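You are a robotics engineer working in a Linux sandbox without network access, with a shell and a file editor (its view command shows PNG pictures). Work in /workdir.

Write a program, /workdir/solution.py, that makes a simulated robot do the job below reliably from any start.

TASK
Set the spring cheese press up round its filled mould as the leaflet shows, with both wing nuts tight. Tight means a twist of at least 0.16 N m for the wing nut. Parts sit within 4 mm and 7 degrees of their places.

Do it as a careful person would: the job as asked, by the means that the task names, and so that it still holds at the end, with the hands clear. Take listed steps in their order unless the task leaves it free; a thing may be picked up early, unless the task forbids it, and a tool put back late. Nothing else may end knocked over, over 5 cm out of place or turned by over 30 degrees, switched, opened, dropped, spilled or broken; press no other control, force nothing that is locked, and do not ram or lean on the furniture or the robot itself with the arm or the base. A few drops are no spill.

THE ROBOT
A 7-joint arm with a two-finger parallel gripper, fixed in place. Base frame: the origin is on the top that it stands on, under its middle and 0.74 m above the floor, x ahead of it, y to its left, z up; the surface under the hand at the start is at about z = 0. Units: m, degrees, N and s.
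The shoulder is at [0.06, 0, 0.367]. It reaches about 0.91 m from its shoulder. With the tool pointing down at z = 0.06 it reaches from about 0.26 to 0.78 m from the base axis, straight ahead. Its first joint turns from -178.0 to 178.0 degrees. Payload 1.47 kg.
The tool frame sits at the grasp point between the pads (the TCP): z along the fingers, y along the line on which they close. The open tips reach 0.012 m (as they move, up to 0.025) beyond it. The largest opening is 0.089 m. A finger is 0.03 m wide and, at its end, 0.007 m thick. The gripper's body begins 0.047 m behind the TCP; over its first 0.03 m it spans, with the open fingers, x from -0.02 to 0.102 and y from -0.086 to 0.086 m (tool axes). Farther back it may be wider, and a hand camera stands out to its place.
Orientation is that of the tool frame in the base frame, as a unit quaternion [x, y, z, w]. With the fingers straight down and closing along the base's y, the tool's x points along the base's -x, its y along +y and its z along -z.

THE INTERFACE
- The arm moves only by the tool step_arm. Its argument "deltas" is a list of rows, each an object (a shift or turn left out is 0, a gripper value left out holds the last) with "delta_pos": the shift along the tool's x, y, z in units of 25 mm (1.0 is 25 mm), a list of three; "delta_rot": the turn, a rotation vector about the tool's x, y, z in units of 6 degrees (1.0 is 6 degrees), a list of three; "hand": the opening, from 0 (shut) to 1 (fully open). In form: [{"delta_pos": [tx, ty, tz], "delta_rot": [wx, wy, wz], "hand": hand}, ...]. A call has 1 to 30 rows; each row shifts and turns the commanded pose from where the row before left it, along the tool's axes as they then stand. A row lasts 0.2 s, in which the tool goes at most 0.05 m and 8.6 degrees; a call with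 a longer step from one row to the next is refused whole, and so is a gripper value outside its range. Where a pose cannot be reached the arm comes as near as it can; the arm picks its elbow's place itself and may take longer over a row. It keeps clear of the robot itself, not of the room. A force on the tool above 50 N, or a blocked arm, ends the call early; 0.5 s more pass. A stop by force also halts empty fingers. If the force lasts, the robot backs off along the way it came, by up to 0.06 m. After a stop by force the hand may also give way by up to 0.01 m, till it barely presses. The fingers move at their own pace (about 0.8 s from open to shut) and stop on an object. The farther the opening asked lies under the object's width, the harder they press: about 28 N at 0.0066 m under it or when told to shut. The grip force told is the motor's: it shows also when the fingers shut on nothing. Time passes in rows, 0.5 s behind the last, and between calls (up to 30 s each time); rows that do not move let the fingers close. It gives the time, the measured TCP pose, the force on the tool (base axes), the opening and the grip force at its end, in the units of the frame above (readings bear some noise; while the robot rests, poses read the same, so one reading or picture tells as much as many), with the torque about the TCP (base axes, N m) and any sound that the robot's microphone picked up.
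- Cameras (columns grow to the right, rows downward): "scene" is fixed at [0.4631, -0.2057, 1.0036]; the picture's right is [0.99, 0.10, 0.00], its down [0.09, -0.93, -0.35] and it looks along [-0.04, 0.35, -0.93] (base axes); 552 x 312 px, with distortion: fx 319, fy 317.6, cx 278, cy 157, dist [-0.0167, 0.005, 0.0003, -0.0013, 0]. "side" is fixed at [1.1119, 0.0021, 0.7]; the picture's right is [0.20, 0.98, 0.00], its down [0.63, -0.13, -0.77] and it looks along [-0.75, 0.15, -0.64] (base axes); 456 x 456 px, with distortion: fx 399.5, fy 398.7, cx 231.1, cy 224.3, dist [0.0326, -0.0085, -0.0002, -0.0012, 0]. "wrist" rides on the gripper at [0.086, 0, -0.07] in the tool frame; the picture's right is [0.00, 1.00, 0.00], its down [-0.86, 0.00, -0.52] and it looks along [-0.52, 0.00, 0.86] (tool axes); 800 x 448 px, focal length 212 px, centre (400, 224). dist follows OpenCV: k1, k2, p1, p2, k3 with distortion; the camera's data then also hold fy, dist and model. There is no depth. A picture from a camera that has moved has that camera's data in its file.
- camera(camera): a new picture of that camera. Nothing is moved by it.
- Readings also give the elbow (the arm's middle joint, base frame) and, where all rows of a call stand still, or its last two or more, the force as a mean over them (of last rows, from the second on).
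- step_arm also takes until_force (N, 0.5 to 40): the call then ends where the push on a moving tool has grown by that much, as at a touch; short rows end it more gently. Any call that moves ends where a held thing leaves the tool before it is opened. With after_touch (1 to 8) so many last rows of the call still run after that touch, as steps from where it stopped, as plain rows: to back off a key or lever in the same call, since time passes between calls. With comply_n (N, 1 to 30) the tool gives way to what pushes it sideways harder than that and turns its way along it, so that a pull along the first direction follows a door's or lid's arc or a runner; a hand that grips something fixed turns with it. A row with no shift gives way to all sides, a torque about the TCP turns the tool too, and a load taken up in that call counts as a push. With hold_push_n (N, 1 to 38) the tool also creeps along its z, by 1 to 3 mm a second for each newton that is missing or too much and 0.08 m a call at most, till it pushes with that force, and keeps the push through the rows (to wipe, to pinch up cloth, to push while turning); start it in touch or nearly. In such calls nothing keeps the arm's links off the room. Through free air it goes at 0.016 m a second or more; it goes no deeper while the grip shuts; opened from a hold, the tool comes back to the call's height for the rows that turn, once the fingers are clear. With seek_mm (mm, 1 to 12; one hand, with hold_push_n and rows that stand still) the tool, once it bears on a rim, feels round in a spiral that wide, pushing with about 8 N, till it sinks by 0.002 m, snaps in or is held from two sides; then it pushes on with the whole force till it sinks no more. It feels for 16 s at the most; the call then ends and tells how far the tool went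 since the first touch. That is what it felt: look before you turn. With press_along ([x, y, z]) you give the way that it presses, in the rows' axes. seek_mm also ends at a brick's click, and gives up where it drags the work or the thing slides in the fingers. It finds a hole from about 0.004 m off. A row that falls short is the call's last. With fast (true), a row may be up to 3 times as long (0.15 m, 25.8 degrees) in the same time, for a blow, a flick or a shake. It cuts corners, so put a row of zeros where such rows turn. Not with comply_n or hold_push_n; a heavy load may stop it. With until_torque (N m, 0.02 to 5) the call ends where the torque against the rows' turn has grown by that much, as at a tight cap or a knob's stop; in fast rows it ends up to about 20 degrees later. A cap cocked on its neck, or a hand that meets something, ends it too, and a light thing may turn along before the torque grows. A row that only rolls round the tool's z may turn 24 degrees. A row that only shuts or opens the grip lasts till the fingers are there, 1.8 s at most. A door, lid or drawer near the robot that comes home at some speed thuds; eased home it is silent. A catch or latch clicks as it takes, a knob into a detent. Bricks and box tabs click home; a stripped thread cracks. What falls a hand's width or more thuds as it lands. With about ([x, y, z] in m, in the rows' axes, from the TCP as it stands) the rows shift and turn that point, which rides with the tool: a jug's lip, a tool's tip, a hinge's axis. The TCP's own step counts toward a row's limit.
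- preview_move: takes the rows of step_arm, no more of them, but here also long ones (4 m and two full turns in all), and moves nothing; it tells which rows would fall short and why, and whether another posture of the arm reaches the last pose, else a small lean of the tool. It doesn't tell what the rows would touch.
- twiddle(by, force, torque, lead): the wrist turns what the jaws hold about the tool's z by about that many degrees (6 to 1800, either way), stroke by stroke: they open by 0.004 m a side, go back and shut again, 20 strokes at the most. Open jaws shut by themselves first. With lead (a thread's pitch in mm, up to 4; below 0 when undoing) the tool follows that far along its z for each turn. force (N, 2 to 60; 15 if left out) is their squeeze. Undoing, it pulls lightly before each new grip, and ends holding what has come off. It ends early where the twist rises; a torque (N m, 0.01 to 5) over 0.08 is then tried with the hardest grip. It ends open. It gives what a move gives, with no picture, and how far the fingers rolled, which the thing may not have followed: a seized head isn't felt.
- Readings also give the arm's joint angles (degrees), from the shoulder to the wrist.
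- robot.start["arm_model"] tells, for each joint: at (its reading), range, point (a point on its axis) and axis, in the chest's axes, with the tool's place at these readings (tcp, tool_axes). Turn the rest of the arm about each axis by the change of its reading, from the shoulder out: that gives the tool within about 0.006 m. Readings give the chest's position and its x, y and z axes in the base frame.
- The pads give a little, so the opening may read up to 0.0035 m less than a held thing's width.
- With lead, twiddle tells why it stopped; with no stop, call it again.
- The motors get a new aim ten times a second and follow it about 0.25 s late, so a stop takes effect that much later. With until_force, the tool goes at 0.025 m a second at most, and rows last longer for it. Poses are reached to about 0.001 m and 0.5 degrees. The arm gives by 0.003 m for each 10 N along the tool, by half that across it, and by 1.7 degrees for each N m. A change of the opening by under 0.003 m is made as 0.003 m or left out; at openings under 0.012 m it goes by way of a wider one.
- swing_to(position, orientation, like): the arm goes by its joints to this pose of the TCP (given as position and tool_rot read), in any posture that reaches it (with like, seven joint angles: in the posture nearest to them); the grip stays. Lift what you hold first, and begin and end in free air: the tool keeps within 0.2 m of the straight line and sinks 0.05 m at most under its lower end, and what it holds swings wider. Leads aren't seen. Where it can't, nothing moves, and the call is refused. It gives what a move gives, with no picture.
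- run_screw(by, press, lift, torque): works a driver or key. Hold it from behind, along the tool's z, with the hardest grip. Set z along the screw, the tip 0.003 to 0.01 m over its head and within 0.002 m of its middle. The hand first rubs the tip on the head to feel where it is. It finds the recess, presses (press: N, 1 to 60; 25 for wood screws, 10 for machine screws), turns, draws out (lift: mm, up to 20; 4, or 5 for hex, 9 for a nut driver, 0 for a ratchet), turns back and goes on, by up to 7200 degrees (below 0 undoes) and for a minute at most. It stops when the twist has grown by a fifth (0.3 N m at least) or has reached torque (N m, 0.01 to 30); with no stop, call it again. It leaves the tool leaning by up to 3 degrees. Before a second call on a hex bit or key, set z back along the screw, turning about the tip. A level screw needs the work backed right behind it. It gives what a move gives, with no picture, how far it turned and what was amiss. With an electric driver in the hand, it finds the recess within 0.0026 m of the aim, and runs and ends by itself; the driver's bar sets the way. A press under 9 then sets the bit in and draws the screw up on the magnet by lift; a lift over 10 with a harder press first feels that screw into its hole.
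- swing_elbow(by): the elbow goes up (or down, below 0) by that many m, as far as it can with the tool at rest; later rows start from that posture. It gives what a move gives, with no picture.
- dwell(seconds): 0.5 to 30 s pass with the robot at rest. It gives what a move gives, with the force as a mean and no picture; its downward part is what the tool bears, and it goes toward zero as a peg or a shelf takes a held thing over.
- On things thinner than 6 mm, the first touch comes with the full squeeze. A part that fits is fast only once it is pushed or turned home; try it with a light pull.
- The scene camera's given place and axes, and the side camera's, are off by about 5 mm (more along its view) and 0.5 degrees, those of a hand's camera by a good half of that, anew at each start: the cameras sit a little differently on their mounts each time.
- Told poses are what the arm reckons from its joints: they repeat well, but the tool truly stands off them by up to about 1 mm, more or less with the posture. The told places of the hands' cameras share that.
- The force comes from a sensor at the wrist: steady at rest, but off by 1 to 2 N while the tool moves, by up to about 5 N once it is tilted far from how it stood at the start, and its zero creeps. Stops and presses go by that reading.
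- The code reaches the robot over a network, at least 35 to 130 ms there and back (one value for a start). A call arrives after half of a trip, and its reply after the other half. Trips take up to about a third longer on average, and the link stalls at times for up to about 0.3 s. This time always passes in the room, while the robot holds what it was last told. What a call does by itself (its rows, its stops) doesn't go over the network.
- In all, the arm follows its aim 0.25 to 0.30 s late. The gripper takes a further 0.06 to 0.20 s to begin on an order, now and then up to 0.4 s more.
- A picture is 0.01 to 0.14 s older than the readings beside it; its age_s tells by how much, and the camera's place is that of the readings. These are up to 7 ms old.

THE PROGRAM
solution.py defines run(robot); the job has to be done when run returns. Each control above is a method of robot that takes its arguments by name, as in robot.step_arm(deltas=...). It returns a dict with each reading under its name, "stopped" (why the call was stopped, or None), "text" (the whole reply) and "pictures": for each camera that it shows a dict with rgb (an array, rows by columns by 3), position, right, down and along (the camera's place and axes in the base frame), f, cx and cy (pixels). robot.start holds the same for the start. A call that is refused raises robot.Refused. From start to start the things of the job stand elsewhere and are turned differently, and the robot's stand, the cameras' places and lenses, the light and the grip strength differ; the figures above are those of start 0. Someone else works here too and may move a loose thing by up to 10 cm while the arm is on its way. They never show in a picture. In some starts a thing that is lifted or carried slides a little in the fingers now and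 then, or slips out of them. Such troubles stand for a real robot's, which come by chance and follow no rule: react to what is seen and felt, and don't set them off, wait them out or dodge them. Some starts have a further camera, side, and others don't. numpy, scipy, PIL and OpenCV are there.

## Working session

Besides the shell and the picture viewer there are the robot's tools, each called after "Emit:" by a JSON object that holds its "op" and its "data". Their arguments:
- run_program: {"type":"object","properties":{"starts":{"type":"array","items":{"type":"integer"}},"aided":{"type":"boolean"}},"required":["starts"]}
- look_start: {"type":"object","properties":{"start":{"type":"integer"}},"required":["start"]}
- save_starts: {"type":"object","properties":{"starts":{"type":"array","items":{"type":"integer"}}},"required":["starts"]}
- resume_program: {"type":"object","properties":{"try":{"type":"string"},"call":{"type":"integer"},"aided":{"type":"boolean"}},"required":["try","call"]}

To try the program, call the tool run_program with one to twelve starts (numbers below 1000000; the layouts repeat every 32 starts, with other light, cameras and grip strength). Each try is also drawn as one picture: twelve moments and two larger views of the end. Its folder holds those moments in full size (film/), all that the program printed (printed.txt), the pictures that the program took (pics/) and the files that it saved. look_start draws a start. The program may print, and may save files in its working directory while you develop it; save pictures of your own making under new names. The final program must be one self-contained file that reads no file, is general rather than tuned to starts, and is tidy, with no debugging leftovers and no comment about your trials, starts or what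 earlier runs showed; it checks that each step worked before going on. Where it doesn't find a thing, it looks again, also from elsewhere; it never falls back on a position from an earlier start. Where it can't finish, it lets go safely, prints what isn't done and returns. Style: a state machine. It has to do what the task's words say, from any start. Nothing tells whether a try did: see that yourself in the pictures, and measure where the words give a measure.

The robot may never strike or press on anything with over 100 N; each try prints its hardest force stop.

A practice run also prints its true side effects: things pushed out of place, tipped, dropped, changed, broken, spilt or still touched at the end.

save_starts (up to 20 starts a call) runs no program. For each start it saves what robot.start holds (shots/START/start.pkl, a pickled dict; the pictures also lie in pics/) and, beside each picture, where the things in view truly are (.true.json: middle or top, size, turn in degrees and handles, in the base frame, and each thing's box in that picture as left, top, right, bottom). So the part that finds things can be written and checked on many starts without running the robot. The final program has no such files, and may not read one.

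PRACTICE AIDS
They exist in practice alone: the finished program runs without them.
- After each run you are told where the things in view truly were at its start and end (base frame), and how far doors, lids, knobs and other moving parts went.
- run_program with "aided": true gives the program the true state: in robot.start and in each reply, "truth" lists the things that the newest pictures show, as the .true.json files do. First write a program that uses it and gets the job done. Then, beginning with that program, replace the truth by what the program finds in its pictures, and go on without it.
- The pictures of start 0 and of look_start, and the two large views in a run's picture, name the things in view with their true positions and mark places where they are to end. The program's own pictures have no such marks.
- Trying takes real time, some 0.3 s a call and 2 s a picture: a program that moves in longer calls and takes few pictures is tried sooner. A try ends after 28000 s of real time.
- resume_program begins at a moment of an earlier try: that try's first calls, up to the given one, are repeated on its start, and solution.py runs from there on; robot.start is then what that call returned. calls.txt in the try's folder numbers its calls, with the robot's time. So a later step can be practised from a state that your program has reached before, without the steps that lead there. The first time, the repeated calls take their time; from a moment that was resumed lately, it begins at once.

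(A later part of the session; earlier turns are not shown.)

```bash
cd /workdir && cat src/a_geo.py
```

```text
"""Sets a spring cheese press up round its mould and tightens both wing nuts.

Every part is found with the hand's camera, by fitting a model of its shape to the pictures. Grasps and arm
postures are chosen against a model of the obstacles. A state machine (Job) works through the leaflet's steps,
checks each one, and fetches a part again if it was moved or has slipped.
"""
import itertools
from dataclasses import dataclass, field

import cv2
import numpy as np
from scipy import ndimage, optimize, spatial
from scipy.spatial.transform import Rotation

MM = 1e-3
UP = np.array([0.0, 0.0, 1.0])
FLAT = np.array([1.0, 1.0, 0.0])


class Setback(Exception):
    """A step did not work; it may be tried again."""


# ---------------------------------------------------------------- geometry

def rot(vector):
    return cv2.Rodrigues(np.asarray(vector, float))[0]


def rotvec(R):
    return Rotation.from_matrix(R).as_rotvec()


def spin(degrees):
    return rot(UP * np.radians(degrees))


def tipped(yaw, lean):
    """Axes whose x heads for yaw and whose z leans from the upright by lean."""
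    return spin(yaw) @ rot([np.radians(lean), 0, 0])


def level(degrees):
    return spin(degrees)[:, 0]


def heading(vector):
    return np.degrees(np.arctan2(vector[1], vector[0]))


def wrap(degrees, period=360):
    return (degrees + period / 2) % period - period / 2


def apart(a, b):
    return float(np.hypot(a[0] - b[0], a[1] - b[1]))


def down(yaw, tilt=0):
    """Tool axes: x heads for yaw, and the fingers lean from straight down toward x by tilt."""
    return spin(yaw) @ np.diag([1.0, -1.0, -1.0]) @ rot([0, np.radians(tilt), 0])


@dataclass
class Pose:
    p: np.ndarray
    R: np.ndarray = field(default_factory=lambda: np.eye(3))

    def __matmul__(self, other):
        return Pose(self(other.p), self.R @ other.R)

    def __call__(self, points):
        return np.asarray(points) @ self.R.T + self.p

    def inverse(self):
        return Pose(-self.p @ self.R, self.R.T)

    def shifted(self, shift):
        return Pose(self.p + shift, self.R)

    def turned(self, turn, about):
        return Pose(about + turn @ (self.p - about), turn @ self.R)

    @property
    def yaw(self):
        return heading(self.R[:, 0])

    @property
    def lean(self):
        return np.degrees(np.arccos(np.clip(self.R[2, 2], -1, 1)))


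# ---------------------------------------------------------------- the press

@dataclass(frozen=True)
class Kind:
    """A part's size. Its frame lies in the middle of its underside, with z up and x along its length."""
    name: str
    length: float
    width: float
    height: float
    held_width: float = 0    # of the place where the jaws take it
    opening: float = 0       # of the jaws on their way to it
    tips_at: float = 0       # height of the finger tips on it
    mouth: float = 0         # height at which it meets what it is fitted to
    seat: float = 0          # height of its underside in the finished press
    leans: tuple = (0,)      # with which it can rest on the table

    @property
    def is_round(self):
        return self.length == self.width

    def hull(self):
        """Points round the part's bottom, its shoulder and its top."""
        if self.is_round:
            angles = np.linspace(0, 2 * np.pi, 16, endpoint=False)
            outline = np.c_[np.cos(angles), np.sin(angles)] * self.width / 2
        else:
            outline = np.array([(x * self.length, y * self.width) for x in np.linspace(-0.5, 0.5, 11) for y in (-0.5, 0.5)])
        top = outline * {FOLLOWER: 2 * KNOB_RADIUS / self.width, NUT: (1, 0.25)}.get(self, 1)
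        rings = ((outline, 0), (outline, min(SHOULDER, self.height)), (top, self.height))
        return np.vstack([np.insert(points, 2, height, axis=1) for points, height in rings])


BASE = Kind("base", 0.230, 0.144, 0.032)
DISH = Kind("drip dish", 0.108, 0.108, 0.020, 0.005, 0.024, 0.009, 0.042, 0.032)
MOULD = Kind("mould", 0.084, 0.084, 0.072, 0.084, 0.089, 0.040, 0.041, 0.035)
FOLLOWER = Kind("follower", 0.076, 0.076, 0.044, 0.034, 0.052, 0.024, 0.107, 0.081)
BAR = Kind("cross bar", 0.216, 0.030, 0.018, 0.030, 0.048, 0.005, 0.193, 0.125, (0, 90))
SPRING = Kind("spring", 0.015, 0.015, 0.028, 0.015, 0.032, 0.006, 0.193, 0.143, (0, 90))
COLLAR = Kind("collar", 0.024, 0.024, 0.009, 0.024, 0.040, 0.0015, 0.193, 0.171)
NUT = Kind("wing nut", 0.042, 0.016, 0.021, 0.016, 0.034, 0.003, 0.193, 0.188, (0, 90, 121))
LEAFLET = Kind("leaflet", 0.420, 0.193, 0.265)

ROD_AT, ROD_RADIUS, ROD_TOP = 0.088, 0.004, 0.193
PEG_AT = 0.043
PITCH = 1.25 * MM
KNOB_RADIUS = 0.017
SHOULDER = 0.012          # height of the follower's disc, and of a nut's boss
LEAFLET_RUN = 0.165


def resting(kind, spot, R):
    """The pose, with the given axes, of a part that touches the table and has its middle over a spot."""
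    return Pose((spot - R[:, 2] * kind.height / 2) * FLAT - UP * (kind.hull() @ R[2]).min(), R)


def ways_to_rest(kind, spot):
    """Poses that a small part may have at a spot, in steps of 45 degrees."""
    return [resting(kind, spot, tipped(yaw, lean)) for lean in kind.leans
            for yaw in range(0, (45 if kind.is_round else 180) if lean == 0 else (180 if kind.is_round else 360), 45)]


@dataclass(eq=False)
class Part:
    kind: Kind
    pose: Pose = None
    rod: int = 0             # -1 or 1 for a part that goes on one rod
    at_press: Pose = None    # where it last was, once it has been brought to the press
    fitted: bool = False
    tight: bool = False
    turned: float = 0        # degrees by which a nut has been run down

    @property
    def upright(self):
        return self.pose.lean < 20

    @property
    def middle(self):
        return self.pose(UP * self.kind.height / 2)

    @property
    def on_table(self):
        return self.middle[2] < max(self.kind.height, 0.02)

    def at_rest(self):
        """The nearest pose in which the part rests on the table."""
        lean = min(self.kind.leans, key=lambda lean: abs(lean - self.pose.lean))
        return resting(self.kind, self.middle, tipped(heading(self.pose.R[:, 2]) + 90 if lean else self.pose.yaw, lean))

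    def solids(self):
        kind, pose = self.kind, self.pose
        top = pose(kind.hull())[:, 2].max()
        if not self.upright:
            return [slab(Pose(self.middle, pose.R), kind.length + 4 * MM, kind.height + 4 * MM, top)]
        if kind is BASE:
            return [slab(pose, kind.length, kind.width, top)] + \
                [post(pose([side * ROD_AT, 0, 0]), ROD_RADIUS, ROD_TOP) for side in (-1, 1)] + \
                [post(pose([x * PEG_AT, y * PEG_AT, 0]), 0.003, 0.041) for x in (-1, 1) for y in (-1, 1)]
        if kind is FOLLOWER:
            return [post(pose.p, kind.width / 2, pose.p[2] + SHOULDER), post(pose.p, KNOB_RADIUS, top)]
        return [post(pose.p, kind.width / 2, top) if kind.is_round else slab(pose, kind.length, kind.width, top)]


# ---------------------------------------------------------------- obstacles

def post(at, radius, top):
    return at[0], at[1], 0, 0, 0, radius, top


def slab(pose, length, width, top):
    return pose.p[0], pose.p[1], np.radians(pose.yaw), length / 2, width / 2, 0, top


STAND_PLATE = slab(Pose(np.array([0.003, 0.045, 0])), 0.266, 0.340, 0.100)
STAND_POST = post((-0.09, 0.17), 0.045, 1.0)
ARM_FOOT = post((0.06, 0), 0.065, 0.45)
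LINK_OBSTACLES = (STAND_PLATE, post((-0.09, 0.17), 0.005, 1.0))    # the robot itself gives the post its berth
LAST_AZIMUTH = 85         # the forearm is clear of the post up to here


def gaps(solids, points):
    """Distance of each point from the nearest solid. A solid is a rounded box that rises from the table."""
    x, y, yaw, a, b, radius, top = np.array(solids).T
    dx, dy = points[..., :1] - x, points[..., 1:2] - y
    u = np.abs(dx * np.cos(yaw) + dy * np.sin(yaw)) - a
    v = np.abs(dy * np.cos(yaw) - dx * np.sin(yaw)) - b
    beside = np.hypot(np.maximum(u, 0), np.maximum(v, 0)) + np.minimum(np.maximum(u, v), 0) - radius
    above = points[..., 2:] - top
    outside = np.hypot(np.maximum(beside, 0), np.maximum(above, 0))
    return (outside + np.minimum(np.maximum(beside, above), 0)).min(-1)


class World:
    """Where things are believed to be."""

    def __init__(self):
        self.base, self.leaflet = Part(BASE), Part(LEAFLET)
        self.steps = [Part(kind) for kind in (DISH, MOULD, FOLLOWER, BAR)] + \
            [Part(kind, rod=rod) for kind in (SPRING, COLLAR, NUT) for rod in (1, -1)]
        self.mould, self.nuts = self.steps[1], self.steps[-2:]
        self.bare_spots = np.zeros((0, 4))    # places on the table, each with the radius that is clear of unknown things

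    def known(self, but=()):
        return [part for part in [self.base] + self.steps if part.pose is not None and part not in but]

    def seat(self, part):
        if part.kind is FOLLOWER and self.mould.fitted:
            return self.mould.pose @ Pose(UP * (FOLLOWER.seat - MOULD.seat))
        return self.base.pose @ Pose(np.array([part.rod * ROD_AT, 0, part.kind.seat]))

    def seated(self, part):
        """Whether a part is in its place; a nut may be anywhere on its way down the thread."""
        seat = self.seat(part)
        above = part.pose.p[2] - seat.p[2]
        return apart(part.pose.p, seat.p) < 3.3 * MM and part.pose.lean < 6 and (-13 if part.kind is NUT else -4) * MM < above < 4 * MM

    def place(self, part, pose):
        """Notes a part's pose; what is fitted to the base goes with it."""
        if part is self.base and part.pose is not None:
            for other in self.steps:
                if other.fitted:
                    other.pose = pose @ part.pose.inverse() @ other.pose
        part.pose = pose

    def backdrop(self):
        """The wall behind the leaflet, and the back corners of the table with their crockery."""
        pose = self.leaflet.pose
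        if pose is None:
            return []
        return [slab(pose @ Pose(np.array([0, 0.62, 0])), 3, 1, 2)] + \
            [slab(pose @ Pose(np.array([side * 0.7, 0, 0])), 0.4, 0.24, 0.2) for side in (-1, 1)]

    def room(self, balls, but=(), fixed=(STAND_PLATE, STAND_POST, ARM_FOOT)):
        """The least distance of balls (..., n, 4) from everything on the table."""
        points = balls[..., :3]
        gap = gaps([solid for part in self.known(but) for solid in part.solids()] + self.backdrop() + list(fixed), points)
        pose = self.leaflet.pose
        if pose is not None:
            slope = np.array([0, -LEAFLET.height, LEAFLET_RUN]) / np.hypot(LEAFLET.height, LEAFLET_RUN)
            face = (pose.inverse()(points) + [0, LEAFLET.width / 2, 0]) @ slope
            card = gaps([slab(pose, LEAFLET.length, LEAFLET.width, LEAFLET.height)], points)
            gap = np.minimum(gap, np.maximum(card, face))
        return (gap - balls[..., 3]).min(-1)


# ---------------------------------------------------------------- the robot's shape

FULL_OPENING = 0.089
PAD_HALF = 0.015


def tip_reach(opening):
    return np.interp(opening, [0, 0.022, 0.045, 0.067, 0.089], [0.0242, 0.025, 0.0233, 0.019, 0.012])


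def finger_balls(opening):
    tip, pad = tip_reach(opening), opening / 2
    rows = [(0.0115, pad + 0.0035, tip - 0.0035, 0.0035), (0.010, pad + 0.005, tip - 0.015, 0.005),
            (0.009, pad + 0.007, tip - 0.030, 0.007), (0.007, pad + 0.011, tip - 0.046, 0.011),
            (0.006, pad + 0.026, tip - 0.061, 0.013), (0.006, 0.046 + 0.31 * opening, -0.068, 0.014)]
    return np.array([(i * x, side * y, z, r) for x, y, z, r in rows for i in (-1, 0, 1) for side in (-1, 1)])


PALM_BALLS = np.array(
    [(x, y, -0.055, 0.008) for x in (-0.013, 0, 0.013) for y in np.linspace(-0.042, 0.042, 7)] +
    [(0, y, z, r) for y in (-0.026, 0, 0.026) for z, r in ((-0.078, 0.028), (-0.100, 0.031))] +
    [(0, y, -0.128, 0.039) for y in (-0.015, 0.015)] +
    [(0, 0, z, 0.046) for z in np.linspace(-0.16, -0.26, 5)] +
    [(-0.040, y, z, 0.018) for y in (-0.010, 0.010) for z in (-0.098, -0.122)] +
    [(0.086, 0, -0.072, 0.021), (0.066, 0, -0.092, 0.011), (0.048, 0, -0.108, 0.011),
     (0, 0.048, -0.162, 0.014)])


def carried(balls, pose):
    return np.c_[pose(balls[:, :3]), balls[:, 3]]


class Kinematics:
    """The arm's chain of joints; angles are in radians."""
    TURN_SCALE = 0.3

    def __init__(self, start):
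        model, chest = start["arm_model"], np.array(start["chest position"])
        self.at, self.limits = np.radians(model["at"]), np.radians(model["range"])
        self.points = np.array(model["point"]) + chest
        self.axes = np.array(model["axis"]) / np.linalg.norm(model["axis"], axis=1)[:, None]
        self.tool = Pose(np.array(model["tcp"]) + chest, Rotation.from_matrix(np.transpose(model["tool_axes"])).as_matrix())
        self.shoulder = self.points[1]

    def azimuth(self, point):
        return heading(point - self.shoulder)

    def around(self, azimuth, radius, height):
        return self.shoulder * FLAT + radius * level(azimuth) + UP * height

    def chain(self, q):
        link, points, axes = Pose(np.zeros(3)), [], []
        for point, axis, change in zip(self.points, self.axes, q - self.at):
            points.append(link(point))
            axes.append(link.R @ axis)
            turn = rot(axis * change)
            link = link @ Pose(point - turn @ point, turn)
        return link @ self.tool, np.array(points), np.array(axes)

    def forward(self, q):
        return self.chain(q)[0]

    def link_balls(self, q):
        _, points, axes = self.chain(q)
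        elbow, wrist = points[3], points[5]
        balls = [(*(wrist - axes[4] * back), 0.055) for back in (0.06, 0.12, 0.18, 0.24, 0.30)]
        balls += [(*(wrist + axes[5] * side - axes[4] * back), 0.05) for side in (-0.05, 0, 0.05) for back in (0, 0.06)]
        return np.array(balls + [(*elbow, 0.085)])

    def toward(self, q, pose, weights=1.0):
        """One least-motion step toward a pose: new joints, the error before it, and the Jacobian."""
        now, points, axes = self.chain(q)
        error = np.r_[pose.p - now.p, self.TURN_SCALE * rotvec(pose.R @ now.R.T)]
        J = np.vstack([np.cross(axes, now.p - points).T, self.TURN_SCALE * axes.T]) * weights
        step = weights * (J.T @ np.linalg.solve(J @ J.T + 2e-5 * np.eye(6), error))
        step *= min(1, 0.4 / (np.abs(step).max() + 1e-9))
        low, high = np.minimum(self.limits[:, 0] + 0.06, q), np.maximum(self.limits[:, 1] - 0.06, q)
        return np.clip(q + step, low, high), np.linalg.norm(error), J

    def solve(self, pose, elbow=0):
        """Joints that reach the pose with the third joint at elbow degrees, or None."""
        azimuth = self.azimuth(pose.p)
        roll = wrap(azimuth - heading(np.cross(UP, pose.R[:, 1])))
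        q = np.radians(np.clip([azimuth - 0.8 * elbow, 25, elbow, 115, 0, 40, roll], -170, 170))
        for _ in range(40):
            q, error, _ = self.toward(q, pose, np.array([1, 1, 0, 1, 0.5, 1, 1]))
            if error < 0.3 * MM:
                return q
        return None

    def glide(self, q, shift):
        """Joints after a straight shift as the robot makes it (None if out of reach), and how freely it goes."""
        start, freedom = self.forward(q), 1.0
        for part in np.linspace(0, 1, 2 + int(np.linalg.norm(shift) / 0.02)):
            for _ in range(3):
                q, error, J = self.toward(q, start.shifted(shift * part))
            if error > MM:
                return None, 0
            freedom = min(freedom, np.linalg.svd(J, compute_uv=False)[-1])
        return q, freedom

    def stand_upper_arm(self, q):
        """A posture near q in which the upper arm is upright and the tool points down."""
        return np.array([np.radians(self.azimuth(self.forward(q).p)) - q[2], 0, q[2], q[3], 0, np.pi - q[3], q[6]])
```

```bash
cd /workdir && cat src/c1_shapes.py src/c2_view.py
```

```text
# ---------------------------------------------------------------- shapes, as the camera sees them

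ROUNDING = 0.2 * MM       # what a rounded corner takes off an outline


def line(a, b):
    """Points of an edge, each with the edge's direction: (n, 2, 3)."""
    a, b = np.array(a, float), np.array(b, float)
    length = np.linalg.norm(b - a)
    count = int(np.clip(length / (2.5 * MM), 2, 40))
    points = a + (b - a) * ((np.arange(count) + 0.5) / count)[:, None]
    return np.stack([points, np.tile((b - a) / length, (count, 1))], 1)


def ring(radius, middle):
    angles = np.linspace(0, 2 * np.pi, int(np.clip(radius / (0.35 * MM), 14, 64)), endpoint=False)
    out = np.c_[np.cos(angles), np.sin(angles), 0 * angles]
    return np.stack([middle + radius * out, np.cross(UP, out)], 1)


class Body:
    """A convex piece of something; it hides what lies behind it."""

    def __init__(self, corners, edges=()):
        self.faces = np.unique(spatial.ConvexHull(corners).equations.round(6), axis=0)
        self.fixed_edges = list(edges)
        self.core = np.vstack([share * corners + (1 - share) * corners.mean(0) for share in (0.4, 0.7)])

    def edges(self, eye):
        return self.fixed_edges

    def hides(self, points, eye):
        height = points @ self.faces[:, :3].T + self.faces[:, 3] + 0.15 * MM
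        climb = (eye - points) @ self.faces[:, :3].T
        crossing = -height / np.where(climb == 0, 1e-12, climb)
        return np.where(climb < 0, crossing, 0).max(1, initial=0) < np.where(climb >= 0, crossing, 1).min(1, initial=1)


class Drum(Body):
    """An upright cylinder with slightly rounded rims; marks are the radii of further circles on its top."""

    def __init__(self, radius, bottom, top, at=(0, 0), marks=()):
        self.radius, self.ends = radius, np.array([(*at, bottom + ROUNDING), (*at, top - ROUNDING)], float)
        rings = [ring(radius - ROUNDING, end) for end in self.ends]
        super().__init__(np.vstack(rings)[::2, 0], rings + [ring(mark, self.ends[1]) for mark in marks])

    def edges(self, eye):
        toward = (eye - self.ends[0]) * FLAT
        turn = np.degrees(np.arccos(min(1, self.radius / np.linalg.norm(toward))))
        return self.fixed_edges + [line(*(self.ends + self.radius * level(heading(toward) + side * turn))) for side in (-1, 1)]


class Cup(Drum):
    """A drum with a wall 3 mm thick and an open top."""

    def __init__(self, kind):
        self.inner = kind.width / 2 - 3 * MM
        super().__init__(kind.width / 2, 0, kind.height, marks=[self.inner])

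    def hides(self, points, eye):
        at_rim = points + (eye - points) * (self.ends[1, 2] - points[:, 2:]) / (eye[2] - points[:, 2:])
        in_sight = np.maximum(np.hypot(*points.T[:2]), np.hypot(*at_rim.T[:2])) < self.inner
        return super().hides(points, eye) & ~in_sight


class Coil(Drum):
    """The spring: a drum from afar; from near by, the sides of that drum and the wire of its two end turns."""
    WIRE = 0.8 * MM

    def __init__(self):
        super().__init__(SPRING.width / 2 - 0.3 * MM, 0.3 * MM, SPRING.height - 0.3 * MM)
        turns = np.linspace(0, 7, 141)
        heights = np.interp(turns, [0, 1, 6, 7], [self.WIRE, 3 * MM, SPRING.height - 3 * MM, SPRING.height - self.WIRE])
        wire = np.array([(SPRING.width / 2 - self.WIRE) * level(360 * turn) + UP * z for turn, z in zip(turns, heights)])
        along = np.gradient(wire, axis=0)
        self.wire = np.stack([wire, along / np.linalg.norm(along, axis=1, keepdims=True)], 1)[np.abs(turns - 3.5) > 2.5]
        self.faces[:, 3] += 2 * MM    # one sees into the coil

    def edges(self, eye):
        if np.linalg.norm(eye) > 0.22:
            return super().edges(eye)
        points, along = self.wire.transpose(1, 0, 2)
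        across = np.cross(along, eye - points)
        across *= self.WIRE / np.linalg.norm(across, axis=1, keepdims=True)
        return super().edges(eye)[-2:] + [np.stack([points + side * across, along], 1) for side in (-1, 1)]


def prism(outline, thickness, marks=()):
    """An outline in x and z, drawn out along y."""
    sides = [np.insert(np.array(outline, float), 1, side * thickness / 2, axis=1) for side in (-1, 1)]
    edges = [line(a, b) for side in sides for a, b in zip(side, np.roll(side, 1, 0))] + [line(a, b) for a, b in zip(*sides)]
    return Body(np.vstack(sides), edges + list(marks))


def block(kind, rounding, marks=()):
    corners = [(x * (kind.length / 2 - rounding), z * (kind.height - rounding)) for x, z in ((-1, 0), (1, 0), (1, 1), (-1, 1))]
    return prism(corners, kind.width - 2 * rounding, marks)


def leaflet_face():
    corners = np.array([(x * LEAFLET.length / 2, up * LEAFLET_RUN - LEAFLET.width / 2, up * LEAFLET.height)
                        for x, up in ((-1, 0), (1, 0), (1, 1), (-1, 1))])
    face = Body(np.vstack([corners, corners + [0, 2 * MM, 0]]), [line(a, b) for a, b in zip(corners, np.roll(corners, 1, 0))])
    face.core = np.vstack([line(*(corners[:2] + (corners[3] - corners[0]) * up))[2:-2:4, 0] for up in np.arange(0.1, 1, 0.2)])
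    return face


WING = np.array([(8, 2), (14, 4.5), (21, 16), (19, 21), (12, 20), (7, 12)]) * MM
SHAPES = {
    BASE: [block(BASE, 2 * ROUNDING)] + [Drum(ROD_RADIUS, 0.042, ROD_TOP - 0.5 * MM, (side * ROD_AT, 0)) for side in (-1, 1)],
    LEAFLET: [leaflet_face()],
    DISH: [Cup(DISH)],
    MOULD: [Cup(MOULD)],
    FOLLOWER: [Drum(FOLLOWER.width / 2, 0, SHOULDER), Drum(KNOB_RADIUS, SHOULDER, FOLLOWER.height)],
    BAR: [block(BAR, ROUNDING / 2, [ring(4.6 * MM, [side * ROD_AT, 0, BAR.height]) for side in (-1, 1)])],
    SPRING: [Coil()],
    COLLAR: [Drum(COLLAR.width / 2, 0, COLLAR.height, marks=[4.6 * MM])],
    NUT: [Drum(NUT.width / 2, 0, SHOULDER, marks=[4.3 * MM])] + [prism(WING * [side, 1], 4 * MM) for side in (-1, 1)],
}


def box(x, y, z):
    return Body(np.array([(a, b, c) for a in x for b in y for c in z]))


STAND_BODIES = [box((-0.135, 0.140), (-0.130, 0.220), (0.065, 0.105)), Drum(0.11, 0, 0.07), Drum(0.07, 0.1, 0.4, (0.06, 0)),
                Drum(0.035, 0.1, 1, (-0.09, 0.17))]


def finger_outline():
    """The outline of the fully open fingers, in the tool frame."""
    edges = (((15, 48, 11.2), (15, 51, 11.2)), ((15, 52.15, 10), (15, 52.15, -4)),
             ((11, 45.26, 12.5), (-11, 45.26, 12.5)), ((-16, 45.26, 10), (-16, 45.26, -16)))
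    return np.vstack([line(*(np.array(edge) * [MM, side * MM, MM])) for edge in edges for side in (-1, 1)])


def hand_bodies(opening):
    """The gripper, in the tool frame."""
    tip, pad, bodies = tip_reach(opening), opening / 2, [box((-0.025, 0.022), (-0.05, 0.05), (-0.13, -0.044))]
    for side in (-1, 1):
        bodies.append(box((-0.0155, 0.0155), (side * pad, side * (pad + 0.008)), (tip - 0.06, tip + 0.5 * MM)))
        linkage = ((pad, tip - 0.016), (pad + 0.012, tip - 0.016), (pad + 0.024, tip - 0.044), (pad, tip - 0.06))
        knuckle = ((pad, tip - 0.042), (pad + 0.024, tip - 0.040), (0.063 + 0.31 * opening, -0.064), (0.02, -0.064))
        bodies += [Body(np.array([(x, side * y, z) for x in (-0.016, 0.016) for y, z in part])) for part in (linkage, knuckle)]
    return bodies


def hidden(points, eye, things):
    """Which points lie behind one of the things, given as (pose, bodies)."""
    behind = np.zeros(len(points), bool)
    for pose, bodies in things:
        inward = pose.inverse()
        for body in bodies:
            behind |= body.hides(inward(points), inward(eye))
    return behind


# ---------------------------------------------------------------- pictures

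def sample(image, pixels):
    pixels = np.asarray(pixels, np.float32)
    return cv2.remap(image, pixels.reshape(len(pixels), -1, 2), None, cv2.INTER_LINEAR).reshape(pixels.shape[:-1] + image.shape[2:])


def blur(image, sigma):
    return cv2.GaussianBlur(image, (0, 0), sigma)


def ramp(values, zero, one):
    return np.clip((values - zero) / (one - zero), 0, 1).astype(np.float32)


def surroundings(image):
    """The image without its small things."""
    coarse = ndimage.median_filter(cv2.resize(image, None, fx=0.25, fy=0.25, interpolation=cv2.INTER_AREA), 11)
    return cv2.resize(coarse, image.shape[::-1])


@dataclass
class Calibration:
    mount: Pose = field(default_factory=lambda: Pose(np.zeros(3)))    # the camera's true pose in its told frame
    warmth: float = 0.0      # of the table's colour
    light: float = 0.0
    offset: np.ndarray = field(default_factory=lambda: np.zeros(3))    # of the tool's told places from the camera's


class View:
    """A picture of the hand's camera."""

    def __init__(self, picture, tool, opening, calibration):
        axes = Rotation.from_matrix(np.transpose([picture["right"], picture["down"], picture["along"]])).as_matrix()
        self.told, self.calibration = Pose(np.array(picture["position"], float), axes), calibration
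        self.focal, self.centre = picture["f"], np.array([picture["cx"], picture["cy"]]) - 0.5
        self.tool, self.in_the_way = tool, [(tool, hand_bodies(opening)), (Pose(np.zeros(3)), STAND_BODIES)]
        rgb = blur(picture["rgb"].astype(np.float32), 0.6)
        self.size = np.array(rgb.shape[1::-1])
        red, green, blue = np.log(rgb + 4).transpose(2, 0, 1)
        self.light, self.warmth = (red + green + blue) / 3, blur(red - (green + blue) / 2, 0.7)
        scale = 8 * (blur(rgb.mean(2), 6)[..., None] + 25)
        self.slopes = [cv2.Sobel(rgb, cv2.CV_32F, dx, 1 - dx) / scale for dx in (1, 0)]
        self.likenesses = {}

    @property
    def camera(self):
        return (self.told @ self.calibration.mount).shifted(self.calibration.offset)

    def project(self, points):
        local = self.camera.inverse()(points)
        return local[..., :2] / np.maximum(local[..., 2:], MM) * self.focal + self.centre

    def on_table(self, pixels):
        camera = self.camera
        rays = np.c_[(pixels - self.centre) / self.focal, np.ones(len(pixels))] @ camera.R.T
        return camera.p - rays * camera.p[2] / np.minimum(rays[:, 2:], -1e-3)

    def shows(self, points, things):
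        framed = (np.abs(self.project(points) - self.size / 2) < self.size / 2 - 4).all(1)
        return framed & ~hidden(points, self.camera.p, self.in_the_way + things)

    def open_table(self, things):
        """An image that is 1 where nothing stands between the camera and the table."""
        pixels = np.dstack(np.meshgrid(*(np.arange(1.5, size, 4) for size in self.size)))
        covered = hidden(self.on_table(pixels.reshape(-1, 2)), self.camera.p, self.in_the_way + things)
        clear = cv2.erode(1 - covered.reshape(pixels.shape[:2]).astype(np.float32), np.ones((2, 2)))
        return cv2.resize(clear, self.light.shape[::-1])

    def bare(self):
        """An image that is 1 where the colour is the table's, in light or shade."""
        too_light = min(self.calibration.light + 0.7, np.log(240))
        glare = ramp(cv2.dilate(self.light, np.ones((5, 5))), too_light - 0.15, too_light)
        return ramp(self.warmth - self.calibration.warmth, 0.19, 0.11) * (1 - glare)

    def colour_match(self, kind):
        """An image that is 1 where the colour suits a kind of part."""
        warmer = self.warmth - self.calibration.warmth
        if kind in (BASE, FOLLOWER, BAR, NUT):
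            glint = ramp(self.light, np.log(215), np.log(235)) if kind is NUT else 0
            return np.maximum(ramp(warmer, 0.25, 0.42), glint)
        neutral = ramp(warmer, 0.52, 0.36)
        if kind is COLLAR:
            return neutral * ramp(warmer, 0.04, 0.12) * ramp(self.light - self.calibration.light, 0, -0.4)
        if kind is SPRING:
            sparkle = np.sqrt(blur((self.light - blur(self.light, 2)) ** 2, 2))
            return neutral * ramp(warmer, 0.04, 0.14) * ramp(sparkle, 0.03, 0.08)
        if kind is LEAFLET:
            printed = np.sqrt(blur((self.light - blur(self.light, 3)) ** 2, 8))
            return ramp(printed, 0.04, 0.12) * (1 - self.bare())
        return neutral * (1 - self.bare())

    def likeness(self, kind):
        if kind not in self.likenesses:
            self.likenesses[kind] = self.colour_match(kind)
        return self.likenesses[kind]

    def edges(self, kind, pose, things):
        """The edge points of a part that show in this picture, in the part's frame."""
        edges = np.vstack([edge for body in SHAPES[kind] for edge in body.edges(pose.inverse()(self.camera.p))])
        return edges[self.shows(pose(edges[:, 0]), [(pose, SHAPES[kind]), *things])]

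    def normals(self, points, directions):
        """Where edge points lie in the picture, and the way across the edge there."""
        pixels = self.project(points)
        along = self.project(points + directions * 0.1 * MM) - pixels
        return pixels, along[..., ::-1] * [1, -1] / (np.linalg.norm(along, axis=-1, keepdims=True) + 1e-9)

    def contrast(self, pixels, normals):
        """How sharply the colour changes across an edge, and not along it."""
        dx, dy = (sample(slope, pixels) for slope in self.slopes)
        nx, ny = normals[..., :1].astype(np.float32), normals[..., 1:].astype(np.float32)
        across, along = np.linalg.norm(dx * nx + dy * ny, axis=-1), np.linalg.norm(dx * ny - dy * nx, axis=-1)
        return np.maximum(across - 0.5 * along, 0)


def belief(contrast):
    return contrast ** 2 / (contrast ** 2 + 0.04 ** 2)


class Fit:
    """Fits a part's edges to pictures.

    The part may shift along and turn about the axes of a frame, by about spread (three lengths, three angles)."""
    STEPS = np.arange(-4, 4.1, 0.5)

    def __init__(self, kind, prior, frame, spread, views, things):
        self.kind, self.prior, self.frame, self.views, self.things = kind, prior, frame, views, things
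        self.spread = np.r_[spread[:3], np.radians(spread[3:])]
        self.pose, self.quality = prior, 0.0

    def moved(self, changes):
        """Places and axes of the part after changes (m, 6), which are in units of the spread."""
        changes = changes * self.spread
        turns = Rotation.from_rotvec(changes[:, 3:] @ self.frame.R.T).as_matrix()
        return self.frame(changes[:, :3]) + turns @ (self.prior.p - self.frame.p), turns @ self.prior.R

    def posed(self, change):
        places, axes = self.moved(change[None])
        return Pose(places[0], axes[0])

    def seen(self, change):
        sights = [(view, view.edges(self.kind, self.posed(change), self.things)) for view in self.views]
        return [(view, edges) for view, edges in sights if len(edges) > 8]

    def drawn(self, view, edges, changes):
        places, axes = self.moved(changes)
        return view.normals(edges[:, 0] @ axes.transpose(0, 2, 1) + places[:, None], edges[:, 1] @ axes.transpose(0, 2, 1))

    def refine(self, change, sights):
        """Pulls the edge points to the nearest edges in the pictures. Returns the change and the share that met one."""
        for reach in (2.5, 2, 1.5, 1.2, 1, 1):
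            rows, misses, weights = [], [], []
            for view, edges in sights:
                pixels, normals = self.drawn(view, edges, change + np.vstack([np.zeros(6), 1e-3 * np.eye(6)]))
                rows.append(((pixels[1:] - pixels[0]) * normals[0]).sum(-1).T / 1e-3)
                across = normals[0][:, None]
                profile = view.contrast(pixels[0][:, None] + across * self.STEPS[:, None], across)
                left, here, right = profile[:, :-2], profile[:, 1:-1], profile[:, 2:]
                peaks = self.STEPS[1:-1] + 0.25 * (right - left) / np.maximum(2 * here - left - right, 1e-6)
                worth = ((here >= left) & (here > right)) * belief(here) / (1 + (peaks / reach) ** 2) ** 2
                best = np.arange(len(edges)), worth.argmax(1)
                misses.append(peaks[best] * (worth[best] > 0))
                weights.append(worth[best])
            J, miss, weight = np.vstack(rows), np.concatenate(misses), np.concatenate(weights)
            trust = weight * 150 / len(weight)
            change = change + np.linalg.solve(J.T * trust @ J + np.eye(6), J.T * trust @ miss - change)
        return change, weight.sum() / (len(weight) + 10)

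    def filled(self):
        """The share of the part's outline that is filled with its colour."""
        points = self.pose(np.vstack([body.core for body in SHAPES[self.kind][:1 if self.kind is BASE else None]]))
        shares = [sample(view.likeness(self.kind), view.project(points))[view.shows(points, self.things)] for view in self.views]
        return np.concatenate(shares + [[1]]).mean()

    def solve(self, tries):
        """Tries poses at random within the spread, and refines the best of them."""
        sights = self.seen(np.zeros(6))
        if not sights:
            return self
        changes = np.random.default_rng(0).normal(size=(tries, 6)) * np.linspace(0, 1.3, tries)[:, None] ** 0.5
        stride = 1 + sum(len(edges) for _, edges in sights) // 150
        scores = np.hstack([belief(view.contrast(*self.drawn(view, edges[::stride], changes))) for view, edges in sights]).mean(1)
        found = [self.refine(change, sights) for change in changes[[0, *np.argsort(-scores)[:1 + tries // 400]]]]
        change = max(found, key=lambda result: result[1] - 0.004 * result[0] @ result[0])[0]
        sights = self.seen(change)
        if sights:
            change, met = self.refine(change, sights)
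            self.pose = self.posed(change)
            self.quality = met * self.filled()
        return self


def best_fit(kind, prior, frame, spread, views, things, tries):
    """A fit that, in a single view of a spring, also tries where its wire ends."""
    fits = []
    for phase in range(0, 360, 45 if kind is SPRING and len(views) == 1 else 360):
        turn = Pose(np.zeros(3), spin(phase))
        fits.append(Fit(kind, prior @ turn, frame, spread, views, things).solve(tries))
        fits[-1].pose = fits[-1].pose @ turn.inverse()
    return max(fits, key=lambda fit: fit.quality)


class FingerFit(Fit):
    """Fits the open fingers, which tells how the camera is shifted on its mount."""

    def __init__(self, view):
        super().__init__(None, view.tool, view.tool, (3 * MM, 3 * MM, 3 * MM, 0.3, 0.3, 0.3), [view], [])

    def seen(self, change):
        return [(self.views[0], finger_outline())]

    def filled(self):
        return 1
```

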